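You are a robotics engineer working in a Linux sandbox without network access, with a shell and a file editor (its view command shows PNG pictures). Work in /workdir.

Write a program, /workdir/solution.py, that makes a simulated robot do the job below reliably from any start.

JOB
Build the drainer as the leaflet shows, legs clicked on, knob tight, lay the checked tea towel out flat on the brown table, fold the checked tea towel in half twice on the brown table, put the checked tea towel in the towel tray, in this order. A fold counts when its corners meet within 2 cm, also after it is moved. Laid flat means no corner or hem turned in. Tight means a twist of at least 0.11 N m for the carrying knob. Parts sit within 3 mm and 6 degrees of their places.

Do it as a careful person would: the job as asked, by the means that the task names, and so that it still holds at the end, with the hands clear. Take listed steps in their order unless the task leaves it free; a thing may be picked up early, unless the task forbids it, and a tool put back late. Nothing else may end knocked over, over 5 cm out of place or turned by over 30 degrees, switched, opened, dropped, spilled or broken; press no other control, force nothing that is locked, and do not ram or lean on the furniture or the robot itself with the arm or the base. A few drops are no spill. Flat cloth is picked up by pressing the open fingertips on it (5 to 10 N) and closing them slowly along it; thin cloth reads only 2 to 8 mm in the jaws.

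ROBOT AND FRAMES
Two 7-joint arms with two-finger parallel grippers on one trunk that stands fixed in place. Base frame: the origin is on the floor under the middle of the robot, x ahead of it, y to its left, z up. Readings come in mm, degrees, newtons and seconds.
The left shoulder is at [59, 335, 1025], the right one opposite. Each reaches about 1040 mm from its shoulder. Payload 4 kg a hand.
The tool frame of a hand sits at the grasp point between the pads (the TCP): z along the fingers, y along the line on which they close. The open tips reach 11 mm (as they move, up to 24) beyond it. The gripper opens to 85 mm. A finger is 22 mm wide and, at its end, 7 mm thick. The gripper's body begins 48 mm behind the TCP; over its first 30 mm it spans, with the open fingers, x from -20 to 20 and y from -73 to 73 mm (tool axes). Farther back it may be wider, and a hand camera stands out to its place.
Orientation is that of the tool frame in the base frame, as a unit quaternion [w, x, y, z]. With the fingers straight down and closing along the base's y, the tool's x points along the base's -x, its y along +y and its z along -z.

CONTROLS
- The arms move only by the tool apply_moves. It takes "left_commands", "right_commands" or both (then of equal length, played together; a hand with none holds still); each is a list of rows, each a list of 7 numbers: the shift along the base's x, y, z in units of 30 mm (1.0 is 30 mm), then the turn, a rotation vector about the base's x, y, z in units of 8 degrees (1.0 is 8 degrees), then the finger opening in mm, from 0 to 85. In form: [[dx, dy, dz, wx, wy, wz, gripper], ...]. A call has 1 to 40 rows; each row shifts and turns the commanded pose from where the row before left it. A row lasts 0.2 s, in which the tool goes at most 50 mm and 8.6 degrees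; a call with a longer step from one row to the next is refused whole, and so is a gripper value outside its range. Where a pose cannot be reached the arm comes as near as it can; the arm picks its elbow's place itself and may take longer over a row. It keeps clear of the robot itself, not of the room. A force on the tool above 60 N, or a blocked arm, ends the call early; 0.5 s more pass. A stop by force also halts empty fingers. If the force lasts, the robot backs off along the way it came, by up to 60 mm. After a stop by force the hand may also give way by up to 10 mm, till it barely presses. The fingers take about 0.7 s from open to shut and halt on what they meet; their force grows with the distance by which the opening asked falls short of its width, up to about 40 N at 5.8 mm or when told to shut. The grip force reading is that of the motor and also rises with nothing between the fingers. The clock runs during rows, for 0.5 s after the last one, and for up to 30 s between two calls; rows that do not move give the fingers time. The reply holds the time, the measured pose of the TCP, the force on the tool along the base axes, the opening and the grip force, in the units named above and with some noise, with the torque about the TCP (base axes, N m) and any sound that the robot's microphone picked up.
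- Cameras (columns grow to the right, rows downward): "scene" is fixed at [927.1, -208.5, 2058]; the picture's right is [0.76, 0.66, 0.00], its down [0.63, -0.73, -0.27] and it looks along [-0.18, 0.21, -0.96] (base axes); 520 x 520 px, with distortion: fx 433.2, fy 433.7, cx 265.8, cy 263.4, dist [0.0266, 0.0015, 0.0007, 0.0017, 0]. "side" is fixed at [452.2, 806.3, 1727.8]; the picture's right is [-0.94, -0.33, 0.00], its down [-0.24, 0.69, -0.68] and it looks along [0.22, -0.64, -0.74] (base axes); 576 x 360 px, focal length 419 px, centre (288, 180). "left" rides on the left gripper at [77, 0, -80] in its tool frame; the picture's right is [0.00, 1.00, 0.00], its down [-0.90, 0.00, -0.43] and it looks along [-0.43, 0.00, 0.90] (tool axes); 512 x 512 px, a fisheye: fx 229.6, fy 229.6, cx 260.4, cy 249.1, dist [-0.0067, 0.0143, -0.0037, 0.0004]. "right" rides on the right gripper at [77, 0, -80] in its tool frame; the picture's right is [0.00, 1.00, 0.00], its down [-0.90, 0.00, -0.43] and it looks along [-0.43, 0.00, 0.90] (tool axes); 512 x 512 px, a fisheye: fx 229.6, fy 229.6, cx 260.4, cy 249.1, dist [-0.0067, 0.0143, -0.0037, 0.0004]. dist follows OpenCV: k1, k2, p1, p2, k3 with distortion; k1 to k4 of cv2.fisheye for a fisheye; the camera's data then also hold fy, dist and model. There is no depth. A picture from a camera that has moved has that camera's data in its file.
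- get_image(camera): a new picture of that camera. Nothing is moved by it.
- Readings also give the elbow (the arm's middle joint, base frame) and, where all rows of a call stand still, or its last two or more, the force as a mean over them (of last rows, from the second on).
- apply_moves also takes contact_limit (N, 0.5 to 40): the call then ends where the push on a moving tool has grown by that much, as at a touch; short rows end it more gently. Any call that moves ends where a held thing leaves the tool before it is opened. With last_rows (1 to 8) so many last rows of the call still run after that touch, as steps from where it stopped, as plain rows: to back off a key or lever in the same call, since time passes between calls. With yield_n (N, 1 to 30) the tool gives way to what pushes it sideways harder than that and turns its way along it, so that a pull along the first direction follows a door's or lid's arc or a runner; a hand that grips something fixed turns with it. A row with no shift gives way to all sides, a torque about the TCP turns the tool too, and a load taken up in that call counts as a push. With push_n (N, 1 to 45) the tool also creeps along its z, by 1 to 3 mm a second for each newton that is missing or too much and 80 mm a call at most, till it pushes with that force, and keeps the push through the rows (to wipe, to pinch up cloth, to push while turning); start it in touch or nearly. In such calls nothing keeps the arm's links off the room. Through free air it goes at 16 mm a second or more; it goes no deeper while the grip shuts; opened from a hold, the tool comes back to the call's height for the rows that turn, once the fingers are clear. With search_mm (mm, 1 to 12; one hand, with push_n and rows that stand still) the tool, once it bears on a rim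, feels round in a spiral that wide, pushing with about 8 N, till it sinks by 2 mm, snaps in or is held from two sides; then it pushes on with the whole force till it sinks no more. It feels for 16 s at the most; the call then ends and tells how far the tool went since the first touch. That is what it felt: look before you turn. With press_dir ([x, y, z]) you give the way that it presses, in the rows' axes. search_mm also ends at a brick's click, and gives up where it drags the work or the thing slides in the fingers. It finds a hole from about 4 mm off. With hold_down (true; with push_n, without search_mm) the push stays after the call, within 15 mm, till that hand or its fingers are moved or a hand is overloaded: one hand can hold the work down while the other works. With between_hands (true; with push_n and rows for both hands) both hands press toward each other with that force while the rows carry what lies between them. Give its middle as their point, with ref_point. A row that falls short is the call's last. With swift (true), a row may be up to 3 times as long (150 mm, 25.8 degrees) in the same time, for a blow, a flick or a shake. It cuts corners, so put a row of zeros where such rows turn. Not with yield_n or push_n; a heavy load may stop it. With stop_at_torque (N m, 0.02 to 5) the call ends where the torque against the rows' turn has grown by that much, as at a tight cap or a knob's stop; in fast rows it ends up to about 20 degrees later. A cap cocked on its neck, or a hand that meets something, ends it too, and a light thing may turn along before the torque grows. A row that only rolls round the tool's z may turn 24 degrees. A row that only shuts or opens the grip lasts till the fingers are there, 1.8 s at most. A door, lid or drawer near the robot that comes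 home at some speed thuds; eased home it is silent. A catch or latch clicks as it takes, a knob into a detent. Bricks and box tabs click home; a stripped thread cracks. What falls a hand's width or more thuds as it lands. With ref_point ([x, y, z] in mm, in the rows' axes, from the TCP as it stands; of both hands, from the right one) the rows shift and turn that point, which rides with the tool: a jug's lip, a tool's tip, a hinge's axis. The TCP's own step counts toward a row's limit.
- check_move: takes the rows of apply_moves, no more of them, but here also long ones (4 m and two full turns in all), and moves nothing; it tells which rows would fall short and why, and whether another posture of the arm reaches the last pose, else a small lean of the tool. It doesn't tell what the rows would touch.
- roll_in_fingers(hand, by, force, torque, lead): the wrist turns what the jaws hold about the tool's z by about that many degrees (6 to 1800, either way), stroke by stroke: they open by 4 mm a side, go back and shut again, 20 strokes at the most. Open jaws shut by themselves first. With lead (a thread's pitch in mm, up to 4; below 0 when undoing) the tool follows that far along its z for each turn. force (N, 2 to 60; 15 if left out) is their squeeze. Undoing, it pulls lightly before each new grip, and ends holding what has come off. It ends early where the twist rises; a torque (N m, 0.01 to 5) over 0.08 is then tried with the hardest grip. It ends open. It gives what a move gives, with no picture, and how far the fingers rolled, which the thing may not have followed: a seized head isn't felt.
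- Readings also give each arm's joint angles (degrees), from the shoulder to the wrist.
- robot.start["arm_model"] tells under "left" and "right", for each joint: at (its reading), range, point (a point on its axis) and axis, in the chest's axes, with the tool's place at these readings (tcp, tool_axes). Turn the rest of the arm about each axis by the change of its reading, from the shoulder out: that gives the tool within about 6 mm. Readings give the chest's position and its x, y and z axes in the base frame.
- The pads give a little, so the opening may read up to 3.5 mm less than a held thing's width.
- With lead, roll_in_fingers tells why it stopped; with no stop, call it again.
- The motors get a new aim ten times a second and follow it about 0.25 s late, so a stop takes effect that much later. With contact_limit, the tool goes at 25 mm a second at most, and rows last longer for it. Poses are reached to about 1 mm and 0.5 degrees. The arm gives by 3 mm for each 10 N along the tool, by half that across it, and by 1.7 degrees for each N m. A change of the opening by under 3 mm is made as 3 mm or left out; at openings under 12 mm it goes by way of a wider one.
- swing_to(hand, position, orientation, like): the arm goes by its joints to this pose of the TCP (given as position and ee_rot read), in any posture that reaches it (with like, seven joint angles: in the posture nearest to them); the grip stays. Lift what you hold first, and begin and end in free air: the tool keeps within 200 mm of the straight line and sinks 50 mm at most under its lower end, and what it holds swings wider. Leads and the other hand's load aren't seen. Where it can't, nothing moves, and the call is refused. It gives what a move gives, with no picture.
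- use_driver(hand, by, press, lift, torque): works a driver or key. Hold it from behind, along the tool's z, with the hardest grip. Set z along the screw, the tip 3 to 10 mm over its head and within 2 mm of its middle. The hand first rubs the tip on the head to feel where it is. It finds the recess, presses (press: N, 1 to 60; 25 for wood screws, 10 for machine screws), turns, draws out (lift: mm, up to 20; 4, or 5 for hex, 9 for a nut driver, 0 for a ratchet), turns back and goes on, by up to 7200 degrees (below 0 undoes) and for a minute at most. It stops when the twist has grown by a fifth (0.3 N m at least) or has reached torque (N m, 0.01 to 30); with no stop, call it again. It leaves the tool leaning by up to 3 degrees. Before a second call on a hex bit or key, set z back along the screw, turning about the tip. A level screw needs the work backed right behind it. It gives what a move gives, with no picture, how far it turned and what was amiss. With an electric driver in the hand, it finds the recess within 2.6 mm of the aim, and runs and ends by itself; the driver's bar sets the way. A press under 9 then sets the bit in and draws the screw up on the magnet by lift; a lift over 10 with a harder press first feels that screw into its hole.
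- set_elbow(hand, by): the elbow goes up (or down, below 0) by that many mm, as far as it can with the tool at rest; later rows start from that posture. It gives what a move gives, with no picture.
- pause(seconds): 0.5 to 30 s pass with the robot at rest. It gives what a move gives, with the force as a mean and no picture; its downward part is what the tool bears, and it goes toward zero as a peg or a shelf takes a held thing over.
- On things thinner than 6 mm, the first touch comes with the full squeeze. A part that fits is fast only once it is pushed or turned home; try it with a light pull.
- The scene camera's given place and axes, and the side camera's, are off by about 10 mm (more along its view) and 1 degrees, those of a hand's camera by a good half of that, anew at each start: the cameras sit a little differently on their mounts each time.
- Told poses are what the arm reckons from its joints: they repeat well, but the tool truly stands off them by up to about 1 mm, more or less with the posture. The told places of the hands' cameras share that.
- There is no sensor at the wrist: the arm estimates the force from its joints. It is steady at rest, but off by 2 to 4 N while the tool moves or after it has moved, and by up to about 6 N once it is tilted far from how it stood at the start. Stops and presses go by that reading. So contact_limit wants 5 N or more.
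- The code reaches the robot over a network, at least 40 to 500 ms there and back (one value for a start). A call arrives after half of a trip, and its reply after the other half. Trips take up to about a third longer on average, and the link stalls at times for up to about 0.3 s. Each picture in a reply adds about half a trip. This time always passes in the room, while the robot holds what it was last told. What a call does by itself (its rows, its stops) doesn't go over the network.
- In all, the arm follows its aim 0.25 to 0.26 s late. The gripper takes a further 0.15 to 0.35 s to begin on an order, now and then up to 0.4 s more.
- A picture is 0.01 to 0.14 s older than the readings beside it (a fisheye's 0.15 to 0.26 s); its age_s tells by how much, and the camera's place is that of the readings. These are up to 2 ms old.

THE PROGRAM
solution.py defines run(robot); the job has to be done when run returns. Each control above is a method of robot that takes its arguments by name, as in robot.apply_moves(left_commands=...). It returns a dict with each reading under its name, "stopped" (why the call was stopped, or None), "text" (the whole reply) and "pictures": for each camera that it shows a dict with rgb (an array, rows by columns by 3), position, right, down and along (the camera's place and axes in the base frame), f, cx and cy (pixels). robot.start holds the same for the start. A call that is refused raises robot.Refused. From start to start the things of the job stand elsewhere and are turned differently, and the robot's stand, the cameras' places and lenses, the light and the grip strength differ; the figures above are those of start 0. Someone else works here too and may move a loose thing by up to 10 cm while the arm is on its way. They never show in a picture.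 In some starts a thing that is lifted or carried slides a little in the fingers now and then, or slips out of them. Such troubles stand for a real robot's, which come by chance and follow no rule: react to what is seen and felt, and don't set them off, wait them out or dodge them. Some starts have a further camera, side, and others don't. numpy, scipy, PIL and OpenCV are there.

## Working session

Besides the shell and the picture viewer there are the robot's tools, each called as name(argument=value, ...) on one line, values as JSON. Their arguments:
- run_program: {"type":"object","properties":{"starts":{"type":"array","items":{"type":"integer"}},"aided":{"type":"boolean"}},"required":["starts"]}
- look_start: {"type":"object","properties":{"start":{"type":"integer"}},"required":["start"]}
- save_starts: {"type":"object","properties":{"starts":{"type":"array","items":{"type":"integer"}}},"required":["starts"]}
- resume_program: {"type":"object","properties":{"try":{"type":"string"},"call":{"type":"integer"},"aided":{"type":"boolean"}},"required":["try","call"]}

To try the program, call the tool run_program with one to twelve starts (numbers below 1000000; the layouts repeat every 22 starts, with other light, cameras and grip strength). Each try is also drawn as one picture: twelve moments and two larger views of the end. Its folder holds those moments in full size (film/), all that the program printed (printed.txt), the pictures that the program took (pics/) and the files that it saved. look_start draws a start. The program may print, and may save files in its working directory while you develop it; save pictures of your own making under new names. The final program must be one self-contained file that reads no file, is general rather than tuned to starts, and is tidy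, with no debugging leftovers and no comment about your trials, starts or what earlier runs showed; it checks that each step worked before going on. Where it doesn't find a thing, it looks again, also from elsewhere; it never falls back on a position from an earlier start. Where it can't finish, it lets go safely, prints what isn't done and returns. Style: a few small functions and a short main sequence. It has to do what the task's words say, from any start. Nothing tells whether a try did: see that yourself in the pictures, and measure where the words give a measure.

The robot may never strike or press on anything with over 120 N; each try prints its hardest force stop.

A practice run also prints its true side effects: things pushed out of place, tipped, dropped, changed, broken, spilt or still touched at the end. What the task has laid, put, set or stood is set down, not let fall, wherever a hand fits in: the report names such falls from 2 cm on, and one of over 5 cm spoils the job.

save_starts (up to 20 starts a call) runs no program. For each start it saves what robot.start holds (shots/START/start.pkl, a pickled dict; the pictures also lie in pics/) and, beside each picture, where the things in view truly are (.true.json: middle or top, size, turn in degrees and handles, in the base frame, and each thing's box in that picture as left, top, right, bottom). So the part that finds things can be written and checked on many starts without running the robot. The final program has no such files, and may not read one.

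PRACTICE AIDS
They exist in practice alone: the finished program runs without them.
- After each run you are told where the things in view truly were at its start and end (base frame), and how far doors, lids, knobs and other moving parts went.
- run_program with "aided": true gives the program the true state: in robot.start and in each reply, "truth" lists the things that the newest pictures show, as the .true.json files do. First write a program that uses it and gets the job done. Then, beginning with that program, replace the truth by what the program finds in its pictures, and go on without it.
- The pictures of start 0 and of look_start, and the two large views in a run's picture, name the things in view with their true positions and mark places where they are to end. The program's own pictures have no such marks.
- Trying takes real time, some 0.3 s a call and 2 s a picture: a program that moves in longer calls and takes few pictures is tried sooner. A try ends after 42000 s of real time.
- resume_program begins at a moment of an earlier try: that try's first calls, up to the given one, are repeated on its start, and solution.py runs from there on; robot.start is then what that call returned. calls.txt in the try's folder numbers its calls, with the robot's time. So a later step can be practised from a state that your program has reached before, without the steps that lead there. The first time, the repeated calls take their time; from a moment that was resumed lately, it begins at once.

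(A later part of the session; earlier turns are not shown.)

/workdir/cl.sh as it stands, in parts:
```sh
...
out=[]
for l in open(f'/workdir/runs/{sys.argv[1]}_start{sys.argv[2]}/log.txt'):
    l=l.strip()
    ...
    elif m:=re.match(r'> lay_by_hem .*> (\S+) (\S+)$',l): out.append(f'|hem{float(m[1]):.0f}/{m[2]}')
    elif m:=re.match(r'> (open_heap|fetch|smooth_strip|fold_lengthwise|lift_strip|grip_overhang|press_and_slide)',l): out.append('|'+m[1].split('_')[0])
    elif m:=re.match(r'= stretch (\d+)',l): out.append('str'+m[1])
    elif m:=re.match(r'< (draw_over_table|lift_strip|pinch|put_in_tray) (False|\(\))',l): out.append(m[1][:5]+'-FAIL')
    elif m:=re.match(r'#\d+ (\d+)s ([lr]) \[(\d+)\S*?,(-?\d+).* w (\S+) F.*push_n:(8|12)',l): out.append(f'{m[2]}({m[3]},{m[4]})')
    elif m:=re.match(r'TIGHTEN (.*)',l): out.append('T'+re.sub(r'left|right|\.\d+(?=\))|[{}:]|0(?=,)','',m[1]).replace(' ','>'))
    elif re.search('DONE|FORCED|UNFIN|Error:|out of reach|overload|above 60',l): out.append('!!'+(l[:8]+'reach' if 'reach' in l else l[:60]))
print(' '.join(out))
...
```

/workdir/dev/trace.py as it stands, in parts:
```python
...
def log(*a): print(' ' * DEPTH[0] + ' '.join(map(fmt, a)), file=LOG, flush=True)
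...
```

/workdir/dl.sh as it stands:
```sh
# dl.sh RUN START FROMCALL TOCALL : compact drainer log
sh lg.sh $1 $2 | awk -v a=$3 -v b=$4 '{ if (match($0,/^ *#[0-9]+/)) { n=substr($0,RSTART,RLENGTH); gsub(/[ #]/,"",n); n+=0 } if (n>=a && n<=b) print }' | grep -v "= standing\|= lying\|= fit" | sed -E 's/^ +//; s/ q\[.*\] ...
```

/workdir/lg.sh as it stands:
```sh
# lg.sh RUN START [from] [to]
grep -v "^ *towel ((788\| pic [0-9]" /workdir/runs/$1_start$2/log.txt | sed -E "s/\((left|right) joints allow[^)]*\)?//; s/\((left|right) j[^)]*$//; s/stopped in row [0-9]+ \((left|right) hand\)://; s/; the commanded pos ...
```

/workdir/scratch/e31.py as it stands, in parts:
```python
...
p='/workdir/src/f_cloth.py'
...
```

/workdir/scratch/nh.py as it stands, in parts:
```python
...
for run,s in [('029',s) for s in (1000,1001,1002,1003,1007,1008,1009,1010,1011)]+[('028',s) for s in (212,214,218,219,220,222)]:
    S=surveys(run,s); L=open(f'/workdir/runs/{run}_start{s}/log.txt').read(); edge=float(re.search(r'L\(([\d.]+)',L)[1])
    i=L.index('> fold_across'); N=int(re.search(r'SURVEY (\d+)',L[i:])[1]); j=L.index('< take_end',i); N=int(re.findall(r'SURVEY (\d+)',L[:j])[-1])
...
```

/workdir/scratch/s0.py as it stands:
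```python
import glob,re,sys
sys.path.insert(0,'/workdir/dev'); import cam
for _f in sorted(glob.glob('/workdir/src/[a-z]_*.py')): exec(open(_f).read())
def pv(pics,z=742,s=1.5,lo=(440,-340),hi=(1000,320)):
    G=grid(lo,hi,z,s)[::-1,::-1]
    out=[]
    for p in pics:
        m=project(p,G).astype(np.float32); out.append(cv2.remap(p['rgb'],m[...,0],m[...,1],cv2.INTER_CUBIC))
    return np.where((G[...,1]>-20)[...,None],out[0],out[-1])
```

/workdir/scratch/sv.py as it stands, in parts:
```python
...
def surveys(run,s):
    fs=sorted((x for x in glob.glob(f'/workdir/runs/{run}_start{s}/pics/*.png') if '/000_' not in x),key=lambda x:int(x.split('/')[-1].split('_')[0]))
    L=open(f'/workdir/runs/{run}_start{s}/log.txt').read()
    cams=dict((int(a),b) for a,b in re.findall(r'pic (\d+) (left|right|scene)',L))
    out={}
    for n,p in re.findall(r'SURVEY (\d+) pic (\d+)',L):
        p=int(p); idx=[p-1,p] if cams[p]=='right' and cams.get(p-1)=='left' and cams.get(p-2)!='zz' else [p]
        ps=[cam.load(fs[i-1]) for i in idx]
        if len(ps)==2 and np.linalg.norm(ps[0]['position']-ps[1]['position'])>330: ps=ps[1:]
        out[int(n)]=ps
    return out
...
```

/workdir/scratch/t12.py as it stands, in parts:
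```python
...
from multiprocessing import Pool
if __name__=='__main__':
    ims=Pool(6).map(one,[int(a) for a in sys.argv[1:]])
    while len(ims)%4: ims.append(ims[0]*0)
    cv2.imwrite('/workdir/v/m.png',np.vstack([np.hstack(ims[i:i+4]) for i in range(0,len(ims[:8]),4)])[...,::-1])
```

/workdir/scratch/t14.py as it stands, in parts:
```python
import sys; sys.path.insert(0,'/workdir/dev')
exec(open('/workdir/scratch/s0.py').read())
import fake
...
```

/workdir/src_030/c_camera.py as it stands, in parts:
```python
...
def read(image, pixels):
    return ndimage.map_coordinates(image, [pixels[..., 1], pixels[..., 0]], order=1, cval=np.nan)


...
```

```bash
cd /workdir && sh lg.sh 030 1006 | awk '/> screw_knob_on/{p=1} p' | awk '/> carry_over/{p=1} p' | head -30 | sed -E 's/ q\[.*\] e-?[0-9]+//' | cut -c1-300; for s in 1004 1005 1010 222 223; do echo == $s;  sh lg.sh 030 $s | awk '/> screw_knob_on/{p=1} p' | awk '/> sink_in/{p=1} p' | head -9 | sed -E 's/ q\[.*\] e-?[0-9]+//' | cut -c1-220; done
```

```text
  > carry_over  (knob,[557.8,14.6,787,162.3,0,-0],[557.8,14.6,740,0],<420>)  (0,0,100)
   #247 386s l [618.6,416.4,932.3] w 27.8/40 F [-0.6,0.9,0.7]
   = fit plate [617.6,417.4,818,-10.3] ([617.7,417.8,818,-10.3],0.72)
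  > sink_in  [617.6,417.4,887,124.7] 3 8
   #250 389s l [619.2,416.6,925.6] w 27.8/41 F [-0.7,1.4,2.1]
   #251 391s l [618.8,416.8,914.5] w 27.8/40 F [-0.1,0.6,2.6] {contact_limit:7}  TOUCH's line
   = lower 3.50
   #252 392s l [618.9,416.8,914.5] w 27.8/41 F [-1.6,0.5,8.6] {push_n:8,press_dir:(0,0,-1)}
   #253 400s l [620.2,417.6,914.4] w 27.8/41 F [0.3,0,3.2] {push_n:8,search_mm:4,press_dir:(0,0,-1)}  it sank and bears again, or is held from two sides
  < sink_in False
  #254 401s l [620.4,418.1,940.8] w 27.8/40 F [-0.6,-0.1,0.2]
  > set_aside  (knob,[557.8,14.6,787,162.3,0,-0],[557.8,14.6,740,0],<420>)
   = free_spot [588,-40,787,222.3]
   #255 410s l [589.1,-38.1,820.7] w 28.9/41 F [-0.1,0,1.6]
   #256 411s l [589.2,-38.1,820.9] w 28.9/41 F [0.1,0.2,1.3]
   #257 413s l [588.4,-40.5,804.1] w 29.2/41 F [-1.8,1,6.7] {contact_limit:7}
   = lower -6.90
   #258 415s l [588,-40.6,803.8] w 44.4/0 F [-0.6,0.7,2.1]
   #259 416s l [588.5,-39.2,936.5] w 44.4/0 F [0.4,-0.7,2.6]
  #260 418s l [588.6,-38.9,936.2] w 44.4/0 F [0.3,-0.5,2.4] {hand:left,by:300}  (left hand out of reach, approached as far as the arm can: row 1)
  > locate  left plate [617.6,417.4,818,-10.3] 935.00 -40.29
   #261 421s l [558.4,468,957.5] w 44.4/0 F [0.7,1.1,1.9]
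   = lying None
   #264 425s l [558.5,467.2,1046.7] w 44.4/0 F [0.1,-0.2,2.4]
   = lying None
   #267 429s l [581.5,380.7,1027.8] w 44.4/0 F [-0.9,-0.6,3.1]
   = lying None
   #270 433s l [719.5,379.2,1029.4] w 44.4/0 F [0,-0.3,2.7]
   = lying None
   #273 437s l [581.5,180.1,1028.5] w 44.4/0 F [-0.9,-0.1,1.4]
== 1004
  > sink_in  [608.8,365,887,144.9] 3 8
   #221 339s l [608.7,365,926.1] w 27.7/38 F [0.3,-1.4,1.6]
   #222 341s l [608.8,364.2,911.3] w 27.7/38 F [0,-1.8,1.6] {contact_limit:7}  TOUCH's line
   = lower 0.30
  < sink_in True
 #223 343s l [608.8,364.3,911.3] w 27.7/37 F [-0.7,-2.9,4.7] {push_n:5}
 #224 407s l [607.8,363.1,909.4] w 41.3/0 F [0.3,-2.6,0.8] {hand:left,by:1440,force:20,torque:0.18,lead:1.25}  (fingers rolled: 870,strokes: 6)
 #225 467s l [607.8,363.5,908.4] w 41.3/0 F [0.5,-0.7,-0.1] {hand:left,by:1440,force:20,torque:0.18,lead:1.25}  (fingers rolled: 720,strokes: 5)
 #226 530s l [608.5,364.2,911.1] w 41.3/0 F [0.9,-2.9,1.4] {hand:left,by:1440,force:20,torque:0.18,lead:1.25} the twist at the wrist rose to the torque asked for (fingers rolled: 553,strokes: 6)
== 1005
  > sink_in  [621.4,400.3,887,141.7] 3 8
   #211 346s l [621.8,401,925.8] w 27.6/40 F [1,1.5,1.3]
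   #212 348s l [622.3,400.1,911.4] w 27.6/40 F [1.3,1.8,1.6] {contact_limit:7}  TOUCH's line
   = lower 0.40
  < sink_in True
 #213 349s l [622.3,400.1,911.4] w 27.6/40 F [1.3,1.7,4.9] {push_n:5}
 #214 411s l [621.1,400.3,909] w 41.2/0 F [0.6,2.4,0.9] {hand:left,by:1440,force:20,torque:0.18,lead:1.25}  (fingers rolled: 860,strokes: 6)
 #215 471s l [621.5,400.7,909.1] w 40.4/0 F [1.6,2.1,0.9] {hand:left,by:1440,force:20,torque:0.18,lead:1.25}  (fingers rolled: 720,strokes: 5)
 #216 534s l [621.3,400.6,910] w 41.2/0 F [1.4,0.5,0.1] {hand:left,by:1440,force:20,torque:0.18,lead:1.25} the twist at the wrist rose to the torque asked for (fingers rolled: 553,strokes: 6)
== 1010
  > sink_in  [615.9,422.2,887,125.7] 3 8
   #213 391s l [615.4,420.4,925.6] w 27.5/36 F [-0.8,0.7,-1.7]
   #214 393s l [615.4,421.2,910.8] w 27.5/36 F [-1,-0.2,1.3] {contact_limit:7}  TOUCH's line
   = lower -0.20
  < sink_in True
 #215 395s l [615.4,421.2,910.8] w 27.5/36 F [-1.7,-0.3,4.4] {push_n:5}
 #216 457s l [614.9,421.6,909.2] w 41.3/0 F [0.7,1.2,0.3] {hand:left,by:1440,force:20,torque:0.18,lead:1.25}  (fingers rolled: 840,strokes: 6)
 #217 517s l [614.1,420.8,909] w 41.3/0 F [-2,-0.2,-0.4] {hand:left,by:1440,force:20,torque:0.18,lead:1.25}  (fingers rolled: 720,strokes: 5)
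 #218 582s l [614.1,420.9,909.8] w 41.6/0 F [-3,0.1,-1] {hand:left,by:1440,force:20,torque:0.18,lead:1.25} the twist at the wrist rose to the torque asked for (fingers rolled: 589,strokes: 6)
== 222
  > sink_in  [616.5,393.6,887,131.6] 3 8
   #213 336s l [615.8,393.5,925.8] w 27.6/45 F [0.2,-2,1.1]
   #214 338s l [616.6,394.1,910] w 27.6/45 F [1.7,-2.1,0.1] {contact_limit:7}  TOUCH's line
   = lower -1.00
  < sink_in True
 #215 340s l [616.7,394,910] w 27.6/45 F [0.5,-1.7,6.7] {push_n:5}
 #216 402s l [616,394.6,908.9] w 40.8/0 F [1.3,-1.5,0.3] {hand:left,by:1440,force:20,torque:0.18,lead:1.25}  (fingers rolled: 850,strokes: 6)
 #217 463s l [616,395.1,910.2] w 41.2/0 F [1.3,-2.5,-1.3] {hand:left,by:1440,force:20,torque:0.18,lead:1.25}  (fingers rolled: 720,strokes: 5)
 #218 529s l [616.2,393.3,909.3] w 41.2/0 F [0.8,-1.6,0.2] {hand:left,by:1440,force:20,torque:0.18,lead:1.25} the twist at the wrist rose to the torque asked for (fingers rolled: 579,strokes: 6)
== 223
  > sink_in  [618,368.8,887,132.7] 3 8
   #207 421s l [618.2,368.9,926.1] w 27.8/24 F [-1.1,0.5,-0.2]
   #208 424s l [617.7,367.9,911.2] w 27.8/24 F [-1,-0.2,1.2] {contact_limit:7}  TOUCH's line
   = lower 0.20
  < sink_in True
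 #209 425s l [617.7,368,911.1] w 27.8/24 F [-2.3,-1.7,4.2] {push_n:5}
 #210 488s l [616.2,367.5,909.1] w 41.1/0 F [-2.2,1.6,0.3] {hand:left,by:1440,force:20,torque:0.18,lead:1.25}  (stops so far: 2, the hardest at 60 N,fingers rolled: 860,strokes: 6)
 #211 549s l [617,368.3,908.6] w 41.4/0 F [0.8,1.2,1] {hand:left,by:1440,force:20,torque:0.18,lead:1.25}  (stops so far: 2, the hardest at 60 N,fingers rolled: 720,strokes: 5)
 #212 612s l [617.1,367.7,906.5] w 41.4/0 F [-2,1.8,0] {hand:left,by:1440,force:20,torque:0.18,lead:1.25} the twist at the wrist rose to the torque asked for (stops so far: 2, the hardest at 60 N,fingers rolled: 553,stro
```

```bash
cd /workdir && sh dl.sh 030 223 36 125 | grep -v "find_part\|locate\|take_seated"
```

```text
#36 76s [543,226,800] w 31.8/0 F [-0,0,-0]
#37 78s [543,226,800] w 15.9/24 F [-1,0,-0]
< pick_up (leg,[543,226,776,62,-0,-0],[543,226,740,0],<412>)
> carry_over  (leg,[543,226,776,62,-0,-0],[543,226,740,0],<412>)  (68,68,16)
#38 84s [688,435,846] w 15.9/24 F [0,0,-0]
> sink_in  [688,435,792,43] 12 45
#41 88s [687,435,840] w 15.9/24 F [-1,0,0]
#42 90s [687,434,817] w 15.9/24 F [-0,0,0] {contact_limit:7}  TOUCH's line
= lower 1.50
< sink_in True
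#43 93s [692,438,786] w 15.9/24 F [-6,3,26] {push_n:45}
#44 96s [692,438,786] w 31.4/0 F [-0,1,0]
#45 98s [688,434,852] w 31.4/0 F [0,1,0]
> click_leg_on   (68,-68,16)
> put_on  leg  (68,-68,16) 12 45
#46 100s [688,434,853] w 31.4/0 F [-0,1,0] {hand:left,by:300}  (left hand out of reach, approached as far as the arm can: row 1)
#47 103s [552,409,959] w 31.4/0 F [-1,1,-0]
> pick_up  leg  313.49
#52 110s [545,192,958] w 31.4/0 F [-0,0,-0]
#55 114s [487,202,939] w 31.4/0 F [-0,1,-0]
= best_grasp (leg,[561,179,776,297,-0,0])
#58 122s [562,180,860] w 31.4/0 F [-0,2,-0]
#61 126s [562,180,800] w 31.4/0 F [-1,1,0]
#62 127s [562,180,800] w 15.9/24 F [-1,0,1]
< pick_up (leg,[561,179,776,297,-0,0],[561,179,740,0],<412>)
> carry_over  (leg,[561,179,776,297,-0,0],[561,179,740,0],<412>)  (68,-68,16)
#63 133s [684,298,846] w 15.9/24 F [-1,1,0]
> sink_in  [685,299,792,313] 12 45
#66 136s [684,298,840] w 15.9/24 F [0,1,-1]
#67 139s [684,299,826] w 15.9/24 F [-1,1,0] {contact_limit:7}  TOUCH's line
= lower 10.60
#68 140s [684,298,826] w 15.9/24 F [-3,0,8] {push_n:8,press_dir:(0,0,-1)}
#69 146s [683,299,780] w 15.5/24 F [-0,0,1] {push_n:45,search_mm:4,press_dir:(0,0,-1)}  the force on the tool passed its limit at 60 N (the readings are from after the st
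< sink_in True
#70 148s [684,300,780] w 31.4/0 F [0,1,1]
#71 150s [683,299,873] w 31.4/0 F [-0,0,-0]
> click_leg_on   (-68,68,16)
> put_on  leg  (-68,68,16) 12 45
#72 152s [683,299,873] w 31.4/0 F [-0,1,-0] {hand:left,by:300}  (left hand out of reach, approached as far as the arm can: row 1,stops so far: 1, the hardest at 60 N)
#73 157s [553,408,960] w 31.4/0 F [-0,1,-0]
> pick_up  leg  133.42
#78 164s [546,191,959] w 31.4/0 F [-1,1,0]
#81 168s [521,168,939] w 31.4/0 F [-1,1,1]
= best_grasp (leg,[593,142,776,135,0,-0])
#84 172s [593,141,859] w 31.4/0 F [0,1,-0]
#87 176s [593,142,799] w 31.4/0 F [-1,0,0]
#88 178s [593,142,799] w 15.9/24 F [-0,0,0]
< pick_up (leg,[593,142,776,135,0,-0],[593,142,740,0],<408>)
> carry_over  (leg,[593,142,776,135,0,-0],[593,142,740,0],<408>)  (-68,68,16)
#89 184s [551,439,846] w 15.9/24 F [-0,1,0]
> sink_in  [552,438,792,133] 12 45
#92 188s [552,439,839] w 15.9/24 F [-1,2,0]
#93 191s [551,439,817] w 15.9/24 F [-0,1,0] {contact_limit:7}  TOUCH's line
= lower 1.00
< sink_in True
#94 194s [554,437,780] w 15.5/24 F [-1,0,3] {push_n:45}  the force on the tool passed its limit at 60 N (the readings are from after the stop); the commande
#95 196s [555,437,779] w 31.4/0 F [-1,1,0]
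#96 198s [555,437,872] w 31.4/0 F [-0,2,0]
> height_at  [554,437,822]
#97 201s [555,437,873] w 0.0/20 F [-0,1,0]
#98 202s [555,437,860] w 0.0/19 F [-1,1,1]
#99 205s [555,437,846] w 0.0/14 F [-0,1,2] {contact_limit:7}  TOUCH's line
= lower 0.00
< height_at 0.00
#100 208s [555,437,845] w 0.0/14 F [-13,-0,44] {push_n:45}
#101 210s [555,438,850] w 0.0/19 F [0,0,-1]
> height_at  [554,437,822]
#102 211s [555,438,850] w 0.0/20 F [0,0,-1]
#103 212s [554,437,859] w 0.0/20 F [-1,1,-0]
#104 214s [554,438,845] w 0.0/19 F [-0,1,0] {contact_limit:7}  TOUCH's line
= lower -0.20
< height_at -0.20
#105 216s [554,437,874] w 0.0/19 F [-1,1,-0]
> click_leg_on   (-68,-68,16)
> put_on  leg  (-68,-68,16) 12 45
#106 217s [554,437,874] w 0.0/19 F [-1,-0,0] {hand:left,by:300}  (left hand out of reach, approached as far as the arm can: row 1,stops so far: 2, the hardest at 60 N)
#107 219s [553,408,959] w 0.0/19 F [-0,0,-0]
> pick_up  leg  222.80
#112 226s [546,191,959] w 0.0/19 F [-0,2,0]
#115 230s [607,146,938] w 0.0/20 F [-1,0,0]
= best_grasp (leg,[679,121,776,246])
#118 236s [679,120,861] w 31.8/0 F [0,1,0]
#121 240s [679,120,798] w 31.8/0 F [-1,1,1]
#122 242s [679,120,799] w 15.9/24 F [-1,1,1]
< pick_up (leg,[679,121,776,246],[679,121,740,0],<412>)
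> carry_over  (leg,[679,121,776,246],[679,121,740,0],<412>)  (-68,-68,16)
#123 248s [549,303,846] w 15.9/24 F [-1,1,-0]
> sink_in  [548,304,792,222] 12 45
```

```bash
cd /workdir && sed -n 1,243p src/d_sight.py
```

```text
# ---------------------------------------------------------------- outlines
# A thing's place is laid out like a hand's pose. An outline takes the eye's
# position in the thing's frame and gives short directed pieces of its edge.

def stance(place):
    return (leaning(place[4:6]) * Rotation.from_euler("z", place[3], degrees=True)).as_matrix()


def placed(place, points):
    return place[:3] + np.asarray(points, float) @ stance(place).T


def pieces(line):
    return np.stack([line[:-1], line[1:]], 1)


def rectangle(size):
    """The top edges of a slab, but for those whose side face is in view."""
    def outline(eye):
        found = []
        for k in range(4):
            out, half, length = unit(90 * k), size[k % 2] / 2, size[1 - k % 2] / 2 - 6
            if eye[:2] @ out < half - 3:
                line = out * half + np.outer(np.linspace(-length, length, 21), unit(90 * k + 90))
                found.append(pieces(np.c_[line, np.zeros(21)]))
        return np.concatenate(found)
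    return outline


def round_thing(bottom, top, bottom_radius, top_radius):
    def outline(eye):
        away = bearing(-eye)
        overhang = (top_radius - bottom_radius) * (eye[2] - top) / (top - bottom)
        graze = np.degrees(np.arccos(-min(1, (top_radius + overhang) / (np.linalg.norm(eye[:2]) + 1e-9))))
        far = np.c_[top_radius * unit(away + np.linspace(-graze, graze, 15)).T, np.full(15, top)]
        near = np.c_[bottom_radius * unit(away + np.linspace(graze, 360 - graze, 6)).T, np.full(6, bottom)]
        sides = [np.linspace(far[-1], near[0], 7), near, np.linspace(near[-1], far[0], 7)]
        return np.concatenate([pieces(line) for line in [far, *sides[:3 * int(graze < 140)]]])
    return outline


def across(pic, edge):
    """The middle and the outward direction, in the picture, of each piece of an edge."""
    ends = project(pic, edge)
    along = ends[..., 1, :] - ends[..., 0, :]
    return ends.mean(-2), along[..., ::-1] * [-1, 1] / (np.linalg.norm(along, axis=-1, keepdims=True) + 1e-9)


def find_edge(pic, image, edge, reach):
    """Where `image` falls most steeply within `reach` pixels of each piece; no direction where it doesn't."""
    middle, outward = across(pic, edge)
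    steps = np.arange(-reach - 3, reach + 3.1, 0.25)
    profile = read(image, middle[:, None] + steps[:, None] * outward[:, None])
    fall = -ndimage.gaussian_filter1d(np.nan_to_num(profile), 3.2, axis=1, order=1)[:, 12:-12]
    seen = np.isfinite(profile).all(1) & (fall.max(1) > 0.012)
    return middle + steps[12 + fall.argmax(1), None] * outward, outward * seen[:, None]


def sighting(pic, thing, place, reach):
    """The pieces of a thing's outline, where the picture has them and which way they face."""
    edge = thing.outline((pic["position"] - place[:3]) @ stance(place))
    return edge, *find_edge(pic, pic[thing.tint], placed(place, edge), reach)


def misses(pic, place, edge, target, outward, bloom):
    return ((project(pic, placed(place, edge)).mean(1) - target) * outward).sum(1) + bloom * outward.any(1)


def fit(pic, thing, place, free, reaches):
    """Adjust the `free` numbers of a place to a picture; also gives the share of the outline that agrees."""
    place, change = np.array(place, float), np.eye(6)[free]
    for reach in reaches:
        seen = sighting(pic, thing, place, reach)
        result = optimize.least_squares(
            lambda x: np.r_[misses(pic, place + x[1:] @ change, *seen, x[0]), 1.5 * x[0], 0.03 * x[1:]],
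            np.zeros(len(free) + 1), loss="cauchy", f_scale=max(0.7, reach / 4))
        place += result.x[1:] @ change
    agreed = seen[2].any(1) & (np.abs(result.fun[:len(seen[0])]) < 1.2)
    return place, agreed.sum() / max(1, len(agreed))


def fit_mount(pics, thing, place):
    """How a camera sits on its hand, from several pictures of one thing; also its place and the share that agrees."""
    x, change = np.zeros(10), np.eye(6)[[0, 1, 3]]
    for reach in (20, 14, 9, 5, 3, 2):
        seen = [sighting(remounted(pic, x[:6]), thing, place + x[6:9] @ change, reach) for pic in pics]

        def all_misses(x):
            found = [misses(remounted(p, x[:6]), place + x[6:9] @ change, *s, x[9]) for p, s in zip(pics, seen)]
            return np.concatenate([*found, x[:6] * [0.04, 0.04, 0.04, 0.4, 0.4, 0.4], x[9:]])

        result = optimize.least_squares(all_misses, x, loss="soft_l1", f_scale=reach / 6)
        x = result.x
    agreed = np.concatenate([s[2].any(1) for s in seen]) & (np.abs(result.fun[:-7]) < 1.2)
    return x[:6], place + x[6:9] @ change, agreed.mean()


# ---------------------------------------------------------------- things

Part = namedtuple("Part", "name tint outline radius height width grip contrast profile")
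Slab = namedtuple("Slab", "name tint outline size top mask solid")
LEG = Part("leg", "dark", round_thing(0, 56, 8, 8), 8, 66, 16, 36, 0.3, ((55, 56), (8, 4)))
KNOB = Part("knob", "dark", round_thing(50, 66, 14, 14), 14, 66, 28, 47, 0.42, ((10, 11, 49, 50), (10.5, 6.5, 6.5, 14)))
RING = Part("ring", "yellow", round_thing(0, 9, 17, 17), 17, 9, 34, 1, 0.45, None)
CUP = Part("cup", "green", round_thing(0, 98, 23.3, 26), 26, 98, 52, 78, 0.45, ((0, 98), (26, 26)))
BOSS = Part("plate", "light", None, 11, 31, 22, None, None, None)
BASE = Slab("base", "light", rectangle((164, 164)), (164, 164), TABLE + 16, "pale", 0.6)
PLATE = Slab("plate", "light", rectangle((160, 160)), (160, 160), TABLE + 6, "pale", -0.6)
SEATED_PLATE = PLATE._replace(top=TABLE + 78, solid=0)
TRAY = Slab("tray", "blue", rectangle((310, 240)), (310, 240), TABLE + 30, "blue", 0)
PEGS = [(68, 68, 16), (68, -68, 16), (-68, 68, 16), (-68, -68, 16)]   # in the drainer's plan, and above the table
HOLES = [(34, 34, 8), (34, -34, 8), (-34, 34, 8), (-34, -34, 8)]


def contrast(pic, part, spot):
    middle, outward = across(pic, spot + part.outline(pic["position"] - spot))
    gap = 1.6 + part.radius / 16
    steps = np.clip(read(pic[part.tint], middle + np.array([-gap, gap])[:, None, None] * outward), 0, 1)
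    return np.nansum(steps[0] - steps[1]) / max(np.isfinite(steps).all(0).sum(), 0.8 * len(middle))


def circle(radius, z):
    return np.c_[radius * unit(np.arange(0, 360, 60)).T, np.full(6, z)]


def paint(image, pic, part, spot, value):
    """Paint over a part that stands on a spot."""
    body = spot + np.r_[circle(1.2 * part.radius, part.height), circle(part.radius, 0)]
    cv2.fillConvexPoly(image, cv2.convexHull(np.int32(np.round(project(pic, body)))), value)


def standing(pic, z):
    """The parts that a picture shows standing at height z, each with its place."""
    found, claimed = [], np.zeros(pic["dark"].shape, np.uint8)
    for part in (CUP, KNOB, LEG, RING):
        spots = grid((505, -300), (885, 575), z, 1.5 + part.radius / 8).reshape(-1, 3)
        spots = spots[np.linalg.norm(spots[:, :2] - pic["position"][:2], axis=1) < 270]
        rim = circle(0.8 * part.radius, 0.9 * part.height)
        near = ndimage.maximum_filter(np.nan_to_num(pic[part.tint]), 4)
        spots = spots[np.sum(sample(pic, near, spots[:, None] + rim) > 0.45, axis=1) > 4]
        for score, *spot in sorted(((contrast(pic, part, spot), *spot) for spot in spots), reverse=True):
            if score > part.contrast and not sample(pic, claimed, spot + rim.mean(0)[None])[0]:
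                found.append((part, fit(pic, part, [*spot, 0, 0, 0], [0, 1], (3, 2))[0]))
                paint(claimed, pic, part, spot, 1)
    return found


def scan(pic, tint, around, reach, grain, yaws, kernel):
    """The score and the place of the best match, level with and near a point, of a kernel made from offsets along and across."""
    offsets = grid((-60, -60), (61, 61), 0, 1)[..., :2] * grain
    points = grid(around[:2] - reach - 60 * grain, around[:2] + reach + 60 * grain, around[2], grain)
    near = (np.linalg.norm(points - around, axis=-1) < reach) & (points[..., 0] < 880)
    image = np.float32(np.nan_to_num(np.clip(sample(pic, pic[tint], points), 0, 1) - 0.5))
    matches = []
    for yaw in yaws:
        weights = np.float32(kernel(offsets @ unit(yaw), offsets @ unit(yaw + 90)))
        scores = cv2.filter2D(image, -1, weights) * near
        matches.append((scores.max(), *points.reshape(-1, 3)[scores.argmax()], yaw, 0, 0))
    score, *place = max(matches)
    return score, np.array(place)


def averaging(mask):
    return mask / mask.sum()


def lying(pic, slab):
    """The rough place of a rectangular thing in a picture, or None."""
    def kernel(x, y):
        beyond = np.maximum(abs(x) - slab.size[0] / 2, abs(y) - slab.size[1] / 2)
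        holes, band = np.hypot(abs(x) - 34, abs(y) - 34) < 20, beyond / max(slab.size) * 164
        return averaging(abs(band + 9) < 5) - averaging(abs(band - 9) < 5) + slab.solid * averaging(holes)

    yaws = np.arange(-45, 45, 2) if slab.size[0] == slab.size[1] else np.arange(-90, 90, 3)
    score, place = scan(pic, slab.mask, np.r_[pic["position"][:2], slab.top], 260, max(slab.size) / 70, yaws, kernel)
    return place if score - abs(slab.solid) / 2 > 0.58 else None


def on_side(part, middle, ground, top):
    """The place of a part that lies with its top towards the bearing `top`."""
    return np.r_[middle[:2] - part.height / 2 * unit(top), ground + part.radius, top, -90 * unit(top)]


def axis_of(part, place):
    return placed(place, np.linspace((0, 0, 0), (0, 0, part.height), 9))


def side_match(pic, part, z, around, reach, yaws, band, ends):
    """How well, and where, a part's side view matches within a band along its edge, its ends counting `ends` times."""
    def kernel(x, y):
        beyond = np.maximum(abs(x) - part.height / 2, abs(y) - np.interp(x + part.height / 2, *part.profile))
        weight = np.where(abs(x) > part.height / 2 - 15, ends, 1)
        return averaging(weight * (abs(beyond + band + 0.5) < band)) - averaging(weight * (abs(beyond - band - 1) < band))

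    return scan(pic, part.tint, np.r_[around[:2], z + part.radius], reach, (part.height / 2 + 4 * band) / 45, yaws, kernel)


def mouth_ahead(pic, place):
    """Whether a lying cup's mouth is where its place says: the plain band beyond the slots is wider there."""
    crest = np.c_[CUP.radius * unit(np.linspace(140, 220, 54)).T, np.zeros(54)]
    points = placed(place, crest + np.outer(np.arange(-10, 108.1, 0.5), [0, 0, 1])[:, None])
    shade = np.log(sample(pic, pic["rgb"][..., 1] + 4.0, points))
    slots = np.abs(shade - ndimage.uniform_filter1d(shade, 12, axis=1)).mean(1)
    plain = (slots < 0.4 * np.median(np.nan_to_num(slots))) & (sample(pic, pic["green"], points).mean(1) > 0.5)
    return plain[-70:].sum() > plain[:70].sum()


def fallen(pic, part, z, reach):
    """The place of a part that lies on its side at height z, or None; its ends tell which part it is and which way round."""
    score, rough = side_match(pic, part, z, pic["position"], reach, np.arange(0, 360, 5), 3, 1)
    if score < 0.38:
        return None
    yaws = rough[3] + np.r_[-10:11:2, 170:191:2]
    matches = [(*side_match(pic, kind, z, rough, 14, yaws, 1.5, 3), kind) for kind in (LEG, KNOB, CUP) if kind.tint == part.tint]
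    _, place, kind = max(matches, key=lambda match: match[0])
    if kind is CUP:
        place[3] += 180 * (not mouth_ahead(pic, on_side(CUP, place, z, place[3])))
    return on_side(part, place, z, place[3]) if kind is part else None


def plate_match(pic, places, gap):
    """For each of many places, the share of the plate's edge and holes across which the picture darkens."""
    edge = [(80 * unit(side) + along * unit(side + 90), unit(side)) for side in range(0, 360, 90) for along in range(-70, 71, 20)]
    edge += [(hole[:2] + 27 * unit(side), -unit(side)) for hole in HOLES for side in range(0, 360, 40)]
    points, outward = np.moveaxis(edge, 1, 0)
    leans = Rotation.from_rotvec(np.c_[places[:, 5], -places[:, 4], 0 * places[:, 0]], degrees=True)
    axes = (leans * Rotation.from_euler("z", places[:, 3:4], degrees=True)).as_matrix()[..., :2].transpose(0, 2, 1)
    image = np.log(np.maximum(1.5 * pic["light"] + 1, 1.3))
    inner, outer = (sample(pic, image, places[:, None, :3] + (points + way * outward) @ axes) for way in (-gap, gap))
    return np.nan_to_num(np.clip((inner - outer) / 0.4, -0.5, 1) * (inner > 0.7)).mean(1)


def tilted_plate(pics, low, high):
    """The plate's place within these bounds, at any tilt, by breeding the best of many guesses; None if it does not show."""
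    rng = np.random.default_rng()
    places = rng.uniform(low, high, (50000, 6))
    for gap in np.geomspace(7, 1.5, 14):
        scores = np.mean([plate_match(pic, places, gap) for pic in pics], axis=0)
        best = places[np.argsort(-scores)[:int(12 * gap ** 2)]]
        places = rng.choice(best, 5000) + rng.normal(size=(5000, 6)) * gap ** 1.5 * [0.25, 0.25, 0.35, 0.2, 0.35, 0.35]
    return np.median(best, axis=0) if scores.max() > 0.42 else None
```

```bash
cd /workdir && cat > scratch/sk.py <<'P'
import re,glob,sys
for f in sorted(glob.glob('/workdir/runs/02[6-9]_*/log.txt')+glob.glob('/workdir/runs/03*_*/log.txt')):
    L=[l.strip() for l in open(f)]; out=[]; part=None; ff=None
    for i,l in enumerate(L):
        if m:=re.match(r'> put_on +(\w+)',l): part=m[1]
        if l.startswith('> put_plate_on'): part='plate'
        if m:=re.match(r'> sink_in +\[\S+?,\S+?,(\S+?),',l):
            g=float(m[1])+24; zs=[]; j=i+1
            while j<len(L) and not L[j].startswith('< sink_in'):
                if m:=re.match(r'#\d+ \d+s l \[\S+?,\S+?,(\S+?)\] w (\S+)/(\d+).*(contact_limit|push_n)',L[j]): zs.append('%.0f'%(float(m[1])-g)+'s'*('snap' in L[j])); ff=m[3]
                j+=1
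            if part=='leg' and j+1<len(L) and (m:=re.match(r'#\d+ \d+s l \[\S+?,\S+?,(\S+?)\].*push_n:45',L[j+1])): zs.append('P%.0f'%(float(m[1])-g)+'s'*('snap' in L[j+1]))
            out.append(part[0]+':'+'>'.join(zs)+('' if j<len(L) and 'True' in L[j] else '!!'))
    if out: print(f.split('/')[-2].replace('start',''),'F'+str(ff),' '.join(out))
P
python3 scratch/sk.py
```

```text
027_200 F41 l:1>P-24s l:10>1>P-24s l:1>P-25s l:0>P-25s p:-0 r:0 k:0
027_201 F41 l:1>P-19s l:1>P-23s l:10>9>-13s l:1>P-18s p:-0 r:-0 k:-0 c:0 c:1 c:1 c:-0
027_202 F46 l:1>P-21s l:12>12>1>P-19
027_205 F37 l:9>2>P-12s l:11>3>P-20s l:2>P-19s p:0 r:0 k:-0 c:1 c:1 c:3
027_206 F37 l:1>P-10s l:1>P-12s l:2>P-7s l:1>P-18s p:-0 k:1 c:0 c:2 c:1 c:0
027_208 F39 l:1>P-14s l:10>10>-0s l:2>P-8s
027_209 F38 l:10>10>0s l:0>P-12s l:1>P-18s l:2>P-10s p:-0 r:14>5>-0
027_210 F35 l:10>10>-4s l:1>P-25s l:1>P-23s l:10>10>-26s p:0 r:0 k:0 c:0 c:1 c:0 c:-0
027_211 F44 l:2>P-11s l:1>P-11s l:2>P-7s l:10>10>-0s p:-0 r:1 k:0 c:0 c:0 c:0 c:0
028_212 F30 l:10>1>P-35s l:1>P-31s l:11>2>P-36s l:11>11>-35s p:-1 r:-0 k:0 c:0 c:0 c:-0 c:-0
028_213 F47 l:2>P-16s l:1>P-12s l:10>10>-1s l:10>10>-1s p:-0
028_214 F43 l:10>10>-0s l:3>P-3s l:1>P-4s l:9>10>-0s p:-1 r:0 k:0 c:12 c:0 c:0
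028_215 F39 l:2>P-22s l:11>11>-2s l:13>13>-24s l:8>9>-2s p:-1 r:14>14>1 k:-0 c:1 c:1 c:1
028_216 F44 l:11>10>-1s l:12>10>-18s l:1>P-21s
028_217 F44 l:10>10>-0s l:2>P-15s l:0>P-8s l:1>P-8s p:0 r:-1
028_218 F40 l:0>P-6s l:9>10>-1s l:11>11>1s l:10>2>P-6s p:-0 r:1 k:0 c:0 c:1 c:0 c:0
028_219 F40 l:9>9>-26s l:10>10>-26s l:10>10>-26s l:1>P-25s p:-0 r:0 k:0 c:-0 c:-1 c:0 c:0
028_220 F45 l:10>10>-1s l:2>P-9s l:1>P-18s l:9>9>-2s p:0 r:0 k:-0 c:0 c:0 c:0 c:0
028_221 F47 l:9>9>-1s l:12>11>-0s l:10>10>-1s l:1>P-9s p:0
028_222 F44 l:10>2>P-11s l:3>P-13s l:2>P-10s l:2>P-11s p:-0 r:-0 k:-1 c:0 c:0 c:0 c:0
028_223 F24 l:2>P-30s l:10>10>-36s l:2>P-35s l:2>P-26s p:0 r:0 k:0 c:1 c:1 c:1
029_1000 F38 l:10>10>-1s l:1>P-19s l:9>9>-2s l:1>P-14s p:-0 r:14>14>1 k:1 c:0 c:0 c:0 c:0
029_1001 F37 l:1>P-20s l:2>P-16s l:10>10>-2s l:9>9>-1s p:0 r:-0 k:1 c:0 c:3 c:0 c:0
029_1002 F44 l:1>P-6s l:10>10>-0s l:10>10>0s l:1>P-4s p:-0 r:-0 k:-0 c:0 c:-0 c:0 c:0
029_1003 F36 l:10>10>-25s l:1>P-18s l:10>10>-0s l:10>2>P-16s p:-1 r:0 k:-0 c:1 c:-0 c:1 c:2
029_1004 F38 l:1>P-25s l:11>11>-36s l:1>P-21s l:2>P-21s p:-0 r:13>13>0 k:0 c:1 c:-0 c:0 c:-0
029_1005 F40 l:1>P-25s l:2>P-12s l:10>10>-1s l:10>2>P-25s p:0 r:9>8>0 k:-0 c:-0 c:0 c:1
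029_1006 F41 l:9>1>P-8s l:1>P-7s l:1>P-16s
029_1007 F42 l:1>P-10s l:2>P-10s l:9>10>-1s l:11>2>P-10s p:-1 r:-0 k:-0 c:1 c:1 c:1 c:0
029_1008 F37 l:10>1>P-19s l:1>P-19s l:10>10>-3s l:10>10>-34>P-34s p:-0 r:1 k:1 c:0 c:67>53>0 c:1 c:0
029_1009 F33 l:12>11>-24s l:2>P-25s l:1>P-25s l:1>P-25s p:0 r:0 k:-0 c:-0 c:0 c:-0 c:0
029_1010 F36 l:10>2>P-26s l:10>10>-25s l:10>10>-26s l:9>9>-35s p:0 r:14>14>0 k:-1 c:1 c:1 c:1 c:0
029_1011 F40 l:2>P-20s l:1>P-17s l:1>P-13s l:10>10>-2s p:10>10>9!! p:-1 r:1 k:0 c:-0 c:0 c:0 c:-1
030_1001 F38 l:10>10>-1s l:8>0>P-17s l:10>10>-25s l:9>10>-2s p:13>13>13!! p:1 r:0 k:13>13>10!!
030_1004 F38 l:2>P-25s l:9>9>-26s l:1>P-23s l:2>P-26s p:-0 r:12>12>7!! r:1 k:0 c:0 c:0 c:0 c:1
030_1005 F39 l:10>10>-17s l:2>P-20s l:1>P-14s l:1>P-23s p:0 r:0 k:0 c:0 c:1 c:1 c:1
030_1006 F41 l:1>P-14s l:1>P-7s l:1>P-12s l:10>2>P-14s p:1 r:1 k:4>4>3!!
030_1010 F36 l:2>P-25s l:9>10>-25s l:9>10>-25s l:1>P-30s p:0 r:14>14>0 k:-0 c:-0 c:1 c:0 c:0
030_222 F44 l:11>11>0s l:2>P-18s l:0>P-11s l:3>P-14s p:1 r:0 k:-1 c:1 c:-1 c:-0 c:0
030_223 F24 l:2>P-30s l:11>11>-36s l:1>P-36 l:10>10>-25s p:-0 r:13>13>-1 k:0 c:0 c:1 c:-0 c:0
```

```bash
cd /workdir && cat > scratch/hk.py <<'P'
exec(open('/workdir/scratch/s0.py').read())
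def held(run,s):
    fs=sorted((x for x in glob.glob(f'/workdir/runs/{run}_start{s}/pics/*.png') if '/000_' not in x),key=lambda x:int(x.split('/')[-1].split('_')[0]))
    L=[l.strip() for l in open(f'/workdir/runs/{run}_start{s}/log.txt')]; out=[]
    for i,l in enumerate(L):
        if m:=re.match(r'> carry_over +\(?(\w+)',l):
            for j in range(i,i+8):
                if p:=re.search(r'pic (\d+) left',L[j]):
                    low=next((x for x in L[j:j+30] if x.startswith('= lower')),'= lower 99')
                    out.append((m[1],fs[int(p[1])-1],float(low.split()[-1]))); break
    return out
if __name__=='__main__':
    ims=[]
    for a in sys.argv[2:]:
        run,s=a.split('_')
        for kind,f,low in held(run,s):
            if kind==sys.argv[1]:
                im=cv2.resize(cv2.imread(f)[190:390,180:340],None,fx=2.4,fy=2.4,interpolation=cv2.INTER_CUBIC); cv2.putText(im,f'{a} {low}',(4,14),0,.5,(0,0,255),1); ims.append(im)
    while len(ims)%4: ims.append(ims[0]*0)
    cv2.imwrite('/workdir/v/m.png',np.vstack([np.hstack(ims[i:i+4]) for i in range(0,len(ims),4)]))
P
python3 scratch/hk.py knob 030_1001 029_1001 030_1006 030_1004; sed -n '/#204 343s/p' runs/030_start1001/log.txt; sed -n 198,206p runs/030_start1001/calls.txt | cut -c1-250
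```

```text
   #204 343s l [614.2,365.0,920.6] w 27.3/38 F [0.9,-0.8,5.8] q[-8,38,-9,74,6,66,34] e376 {push_n:8,search_mm:4,press_dir:(0,0,-1)}  (left joints allow a turn about the tool's z of: [170.0, -250.0],the left tool went since the first touch: [2.1, -4.1, -3.3])
198 320.4 s apply_moves
199 321.5 s pause
200 321.6 s get_image
201 322.9 s apply_moves
202 324.3 s apply_moves
203 325.8 s apply_moves
204 342.6 s apply_moves
205 343.6 s apply_moves
206 351.6 s apply_moves
```

View /workdir/v/m.png

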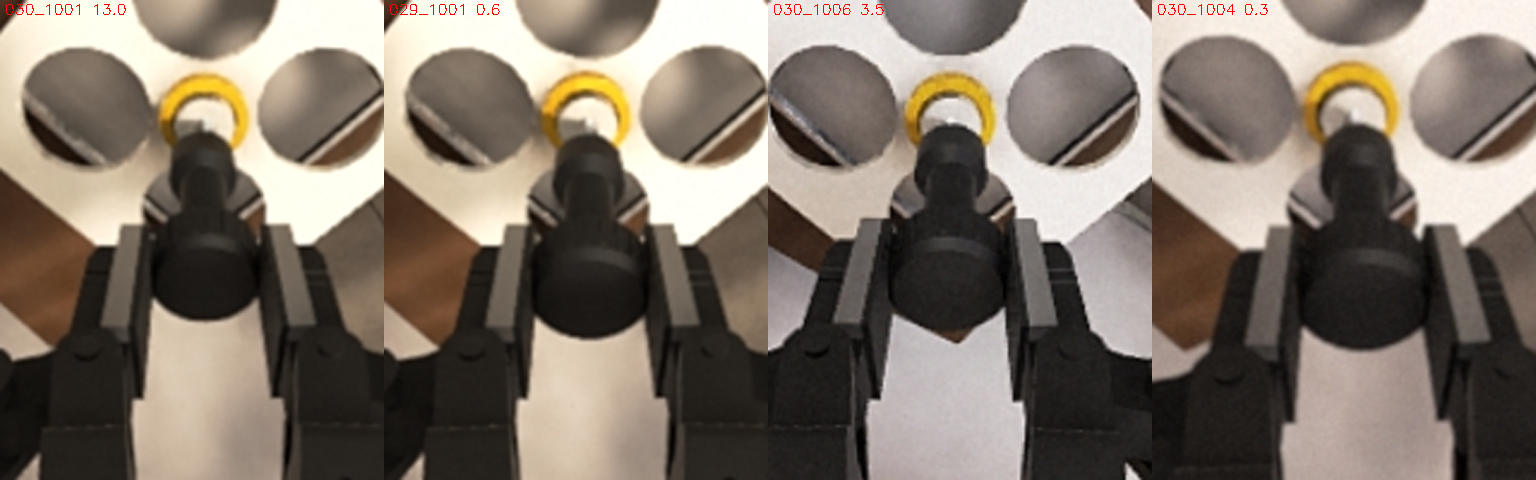

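```bash
cd /workdir && sed -i 's/(8|12)/(8|12),press/; s/|out of reach|overload/|overload/' cl.sh && sed -i "s#^for l in open(f'/workdir/runs/{sys.argv\[1\]}_start{sys.argv\[2\]}/log.txt'):#T=open(f'/workdir/runs/{sys.argv[1]}_start{sys.argv[2]}/log.txt').read()\nfor l in T[T.find('> lay_of_the'):].split('\\\\n'):#" cl.sh && sed -i "s/(open_heap|fetch|smooth_strip|fold_lengthwise|lift_strip|grip_overhang|press_and_slide)/(open_heap|fetch|fold_lengthwise|turn_strip|fold_across|put_in_tray|take_end)/; s/(draw_over_table|lift_strip|pinch|put_in_tray)/(pinch|put_in_tray|fold_twice|lay_end)/" cl.sh && for s in 1004 1005 1010 222 223; do echo; echo "== $s"; sh cl.sh 030 $s | cut -c1-230; done
```

```text
== 1004

S1 (273,116,286,91) a0.182 b0.36 top797 g(157,51,199,181,337,149) |open l(787,109) l(789,102) r(778,-21) str402 
S2 (512,311,434,324) a0.831 b0.38 top776 g(514,564,285,256,532,443) |hem3/1 l(766,239) r(810,-191) l(763,231) str421 
S3 (510,372,508,364) a1.013 b0.30 top749 g(512,630,368,372,630,509) |fold l(718,239) r(708,-241) 
S4 (512,182,514,182) a0.513 b0.33 top755 g(518,517,2,9,514,513) |turn |fold |take 
S5 (458,184,454,176) a0.457 b0.38 top754 g(515,513,3,9,511,509) 
S6 (502,176,494,184) a0.492 b0.34 top753 g(515,514,1,12,514,513) 
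S7 (256,192,256,186) a0.261 b0.33 top760 g(15,16,2,10,7,9) |put |take 
S8 (258,192,256,186) a0.261 b0.33 top760 g(15,16,2,10,7,9) 
S9 (252,192,256,186) a0.257 b0.34 top760 g(15,15,2,11,6,8) 
S10 (250,184,250,188) a0.254 b0.35 top765 g(11,14,3,13,5,6) !!DONE

== 1005

S1 (273,115,284,85) a0.177 b0.38 top797 g(157,51,199,181,337,149) |open l(785,101) r(778,-24) str408 
S2 (508,326,462,330) a0.858 b0.37 top765 g(513,581,348,322,593,454) |hem0/1 l(792,231) r(796,-204) T(2.3,31),(7.2,5)>(2.3,31),(2.3,39) str420 
S3 (508,368,510,368) a1.017 b0.31 top750 g(514,632,370,369,632,512) |fold l(698,239) r(704,-242) 
S4 (506,184,514,184) a0.508 b0.30 top752 g(515,516,8,2,514,515) |turn |fold |take 
S5 (468,180,472,180) a0.463 b0.30 top750 g(511,511,7,2,510,510) 
S6 (504,178,510,180) a0.496 b0.31 top747 g(513,513,7,8,515,515) 
S7 (256,190,256,184) a0.256 b0.32 top760 g(15,15,5,6,13,13) |put |take 
S8 (256,192,256,184) a0.256 b0.31 top760 g(15,15,5,6,13,13) 
S9 (252,194,256,180) a0.251 b0.31 top760 g(14,15,5,7,13,13) 
S10 (254,190,254,182) a0.256 b0.33 top764 g(9,11,4,7,5,5) !!DONE

== 1010

S1 (271,118,284,89) a0.184 b0.36 top797 g(157,51,199,181,337,149) |open l(785,103) r(777,-20) str418 
S2 (508,332,454,326) a0.867 b0.43 top769 g(513,582,347,335,586,439) |hem-0/1 l(800,245) r(801,-200) str436 
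S3 (504,370,508,364) a1.019 b0.33 top748 g(510,625,369,372,634,509) |fold l(707,236) r(702,-242) 
S4 (508,188,516,182) a0.512 b0.32 top751 g(513,511,6,6,515,513) |turn |fold |take 
S5 (436,184,442,178) a0.437 b0.33 top750 g(508,506,4,7,510,508) 
S6 (480,182,474,176) a0.472 b0.31 top748 g(510,508,5,7,513,511) T(3.2,10),(2.4,36)>(2.4,35),(2.4,36) 
S7 (258,186,258,192) a0.259 b0.29 top759 g(13,15,3,5,12,14) |put |take 
S8 (258,186,258,192) a0.259 b0.29 top759 g(13,15,3,5,12,14) 
S9 (252,194,254,182) a0.255 b0.31 top759 g(13,16,3,6,12,14) 
S10 (256,180,256,188) a0.254 b0.32 top762 g(10,14,5,7,6,8) !!DONE

== 222

S1 (269,120,279,95) a0.183 b0.36 top797 g(157,51,199,181,337,149) |open l(786,102) r(775,-20) str417 
S2 (510,320,454,310) a0.857 b0.44 top765 g(515,596,328,350,531,397) |hem2/1 l(792,230) r(799,-206) T(5.2,5),(5.2,5)>(2.0,44),(1.2,45) r(794,-202) str425 
S3 (515,372,506,310) a1.003 b0.37 top753 g(468,633,291,372,541,510) |hem2/-1 l(516,211) r(538,-229) T(0.8,1),(2.0,41)>(0.0,36),(2.0,44) l(522,203) str436 
S4 (496,260,506,290) a0.772 b0.36 top769 g(505,577,303,266,567,489) |hem1/1 l(753,219) r(770,-212) str420 
S5 (508,362,512,368) a1.017 b0.32 top749 g(513,632,372,365,632,514) |fold l(696,239) r(705,-243) 
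S6 (512,184,512,178) a0.514 b0.33 top760 g(516,507,11,34,522,513) |turn |fold |take 
S7 (450,178,450,182) a0.451 b0.33 top760 g(516,507,10,31,523,514) 
S8 (492,182,492,174) a0.491 b0.33 top759 g(512,503,10,29,516,508) T(3.2,10),(2.8,9)>(2.4,44),(2.0,44) 
S9 (264,190,260,178) a0.262 b0.31 top769 g(23,34,19,28,30,48) |put |take 
S10 (264,190,260,176) a0.261 b0.31 top769 g(23,34,19,28,30,48) 
S11 (248,188,260,177) a0.253 b0.35 top769 g(21,31,18,27,27,45) T(5.6,6),(2.8,7)>(3.6,45),(2.4,45) 
S12 (256,178,240,183) a0.251 b0.35 top770 g(19,222,206,21,21,205) !!DONE

== 223

S1 (271,120,281,97) a0.183 b0.34 top797 g(157,51,199,181,337,149) |open l(789,106) l(791,100) r(777,-22) str400 
S2 (497,272,450,318) a0.812 b0.39 top780 g(498,591,320,250,522,466) |hem3/1 l(763,249) r(800,-175) r(794,-158) str404 
S3 (514,370,508,356) a1.020 b0.36 top754 g(509,631,354,372,619,509) |hem1/-1 l(523,197) r(541,-246) str436 T(1.9,19),(2.2,24)>(0.0,19),(2.2,24) 
S4 (184,205,310,186) a0.257 b0.37 top779 g(210,187,168,256,177,325) |hem-13/1 l(883,54) r(884,-117) str211 
S5 (269,381,426,322) a0.609 b0.42 top771 g(391,578,187,324,297,432) |hem7/-1 l(530,205) r(622,-132) l(558,117) str288 
S6 (460,365,302,364) a0.776 b0.37 top772 g(456,367,312,356,531,234) |hem0/1 l(823,216) r(834,-184) str421 
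S7 (504,357,511,368) a1.013 b0.36 top753 g(506,636,352,370,613,513) |hem-4/-1 l(544,221) r(521,-214) l(549,211) T(2.2,19),(2.2,23)>(0.0,19),(2.2,23) l(553,203) str407 
S8 (480,232,502,270) a0.716 b0.45 top757 g(486,568,246,289,543,492) |hem3/1 l(718,211) r(761,-202) l(715,204) r(757,-196) l(712,195) r(751,-188) str388 
S9 (468,374,510,368) a1.013 b0.39 top753 g(485,632,342,371,592,513) |hem-1/-1 l(532,215) r(531,-209) l(537,212) str421 
S10 (482,274,502,292) a0.773 b0.40 top753 g(497,587,277,306,563,496) |hem1/1 l(756,201) r(776,-218) l(754,166) str387 
S11 (486,362,514,366) a1.020 b0.47 top750 g(476,637,330,369,571,514) |hem-2/-1 l(522,216) r(519,-206) l(527,208) l(533,206) str406 
S12 (469,254,470,292) a0.714 b0.38 top759 g(457,566,240,303,512,481) |hem2/1 l(739,199) r(774,-202) l(735,192) r(770,-199) str388 
S13 (440,386,492,368) a0.945 b0.35 top760 g(407,618,344,372,518,487) |hem-2/-1 l(527,218) r(522,-204) l(533,190) str388 
S14 (468,264,484,286) a0.742 b0.41 top762 g(460,563,238,303,513,475) |hem0/1 l(752,192) r(773,-210) l(751,141) str357 !!STATE['cap'] = 2000; _run(arms.robot); log('DONE'); towel_tr !!TimeoutError: cap
```

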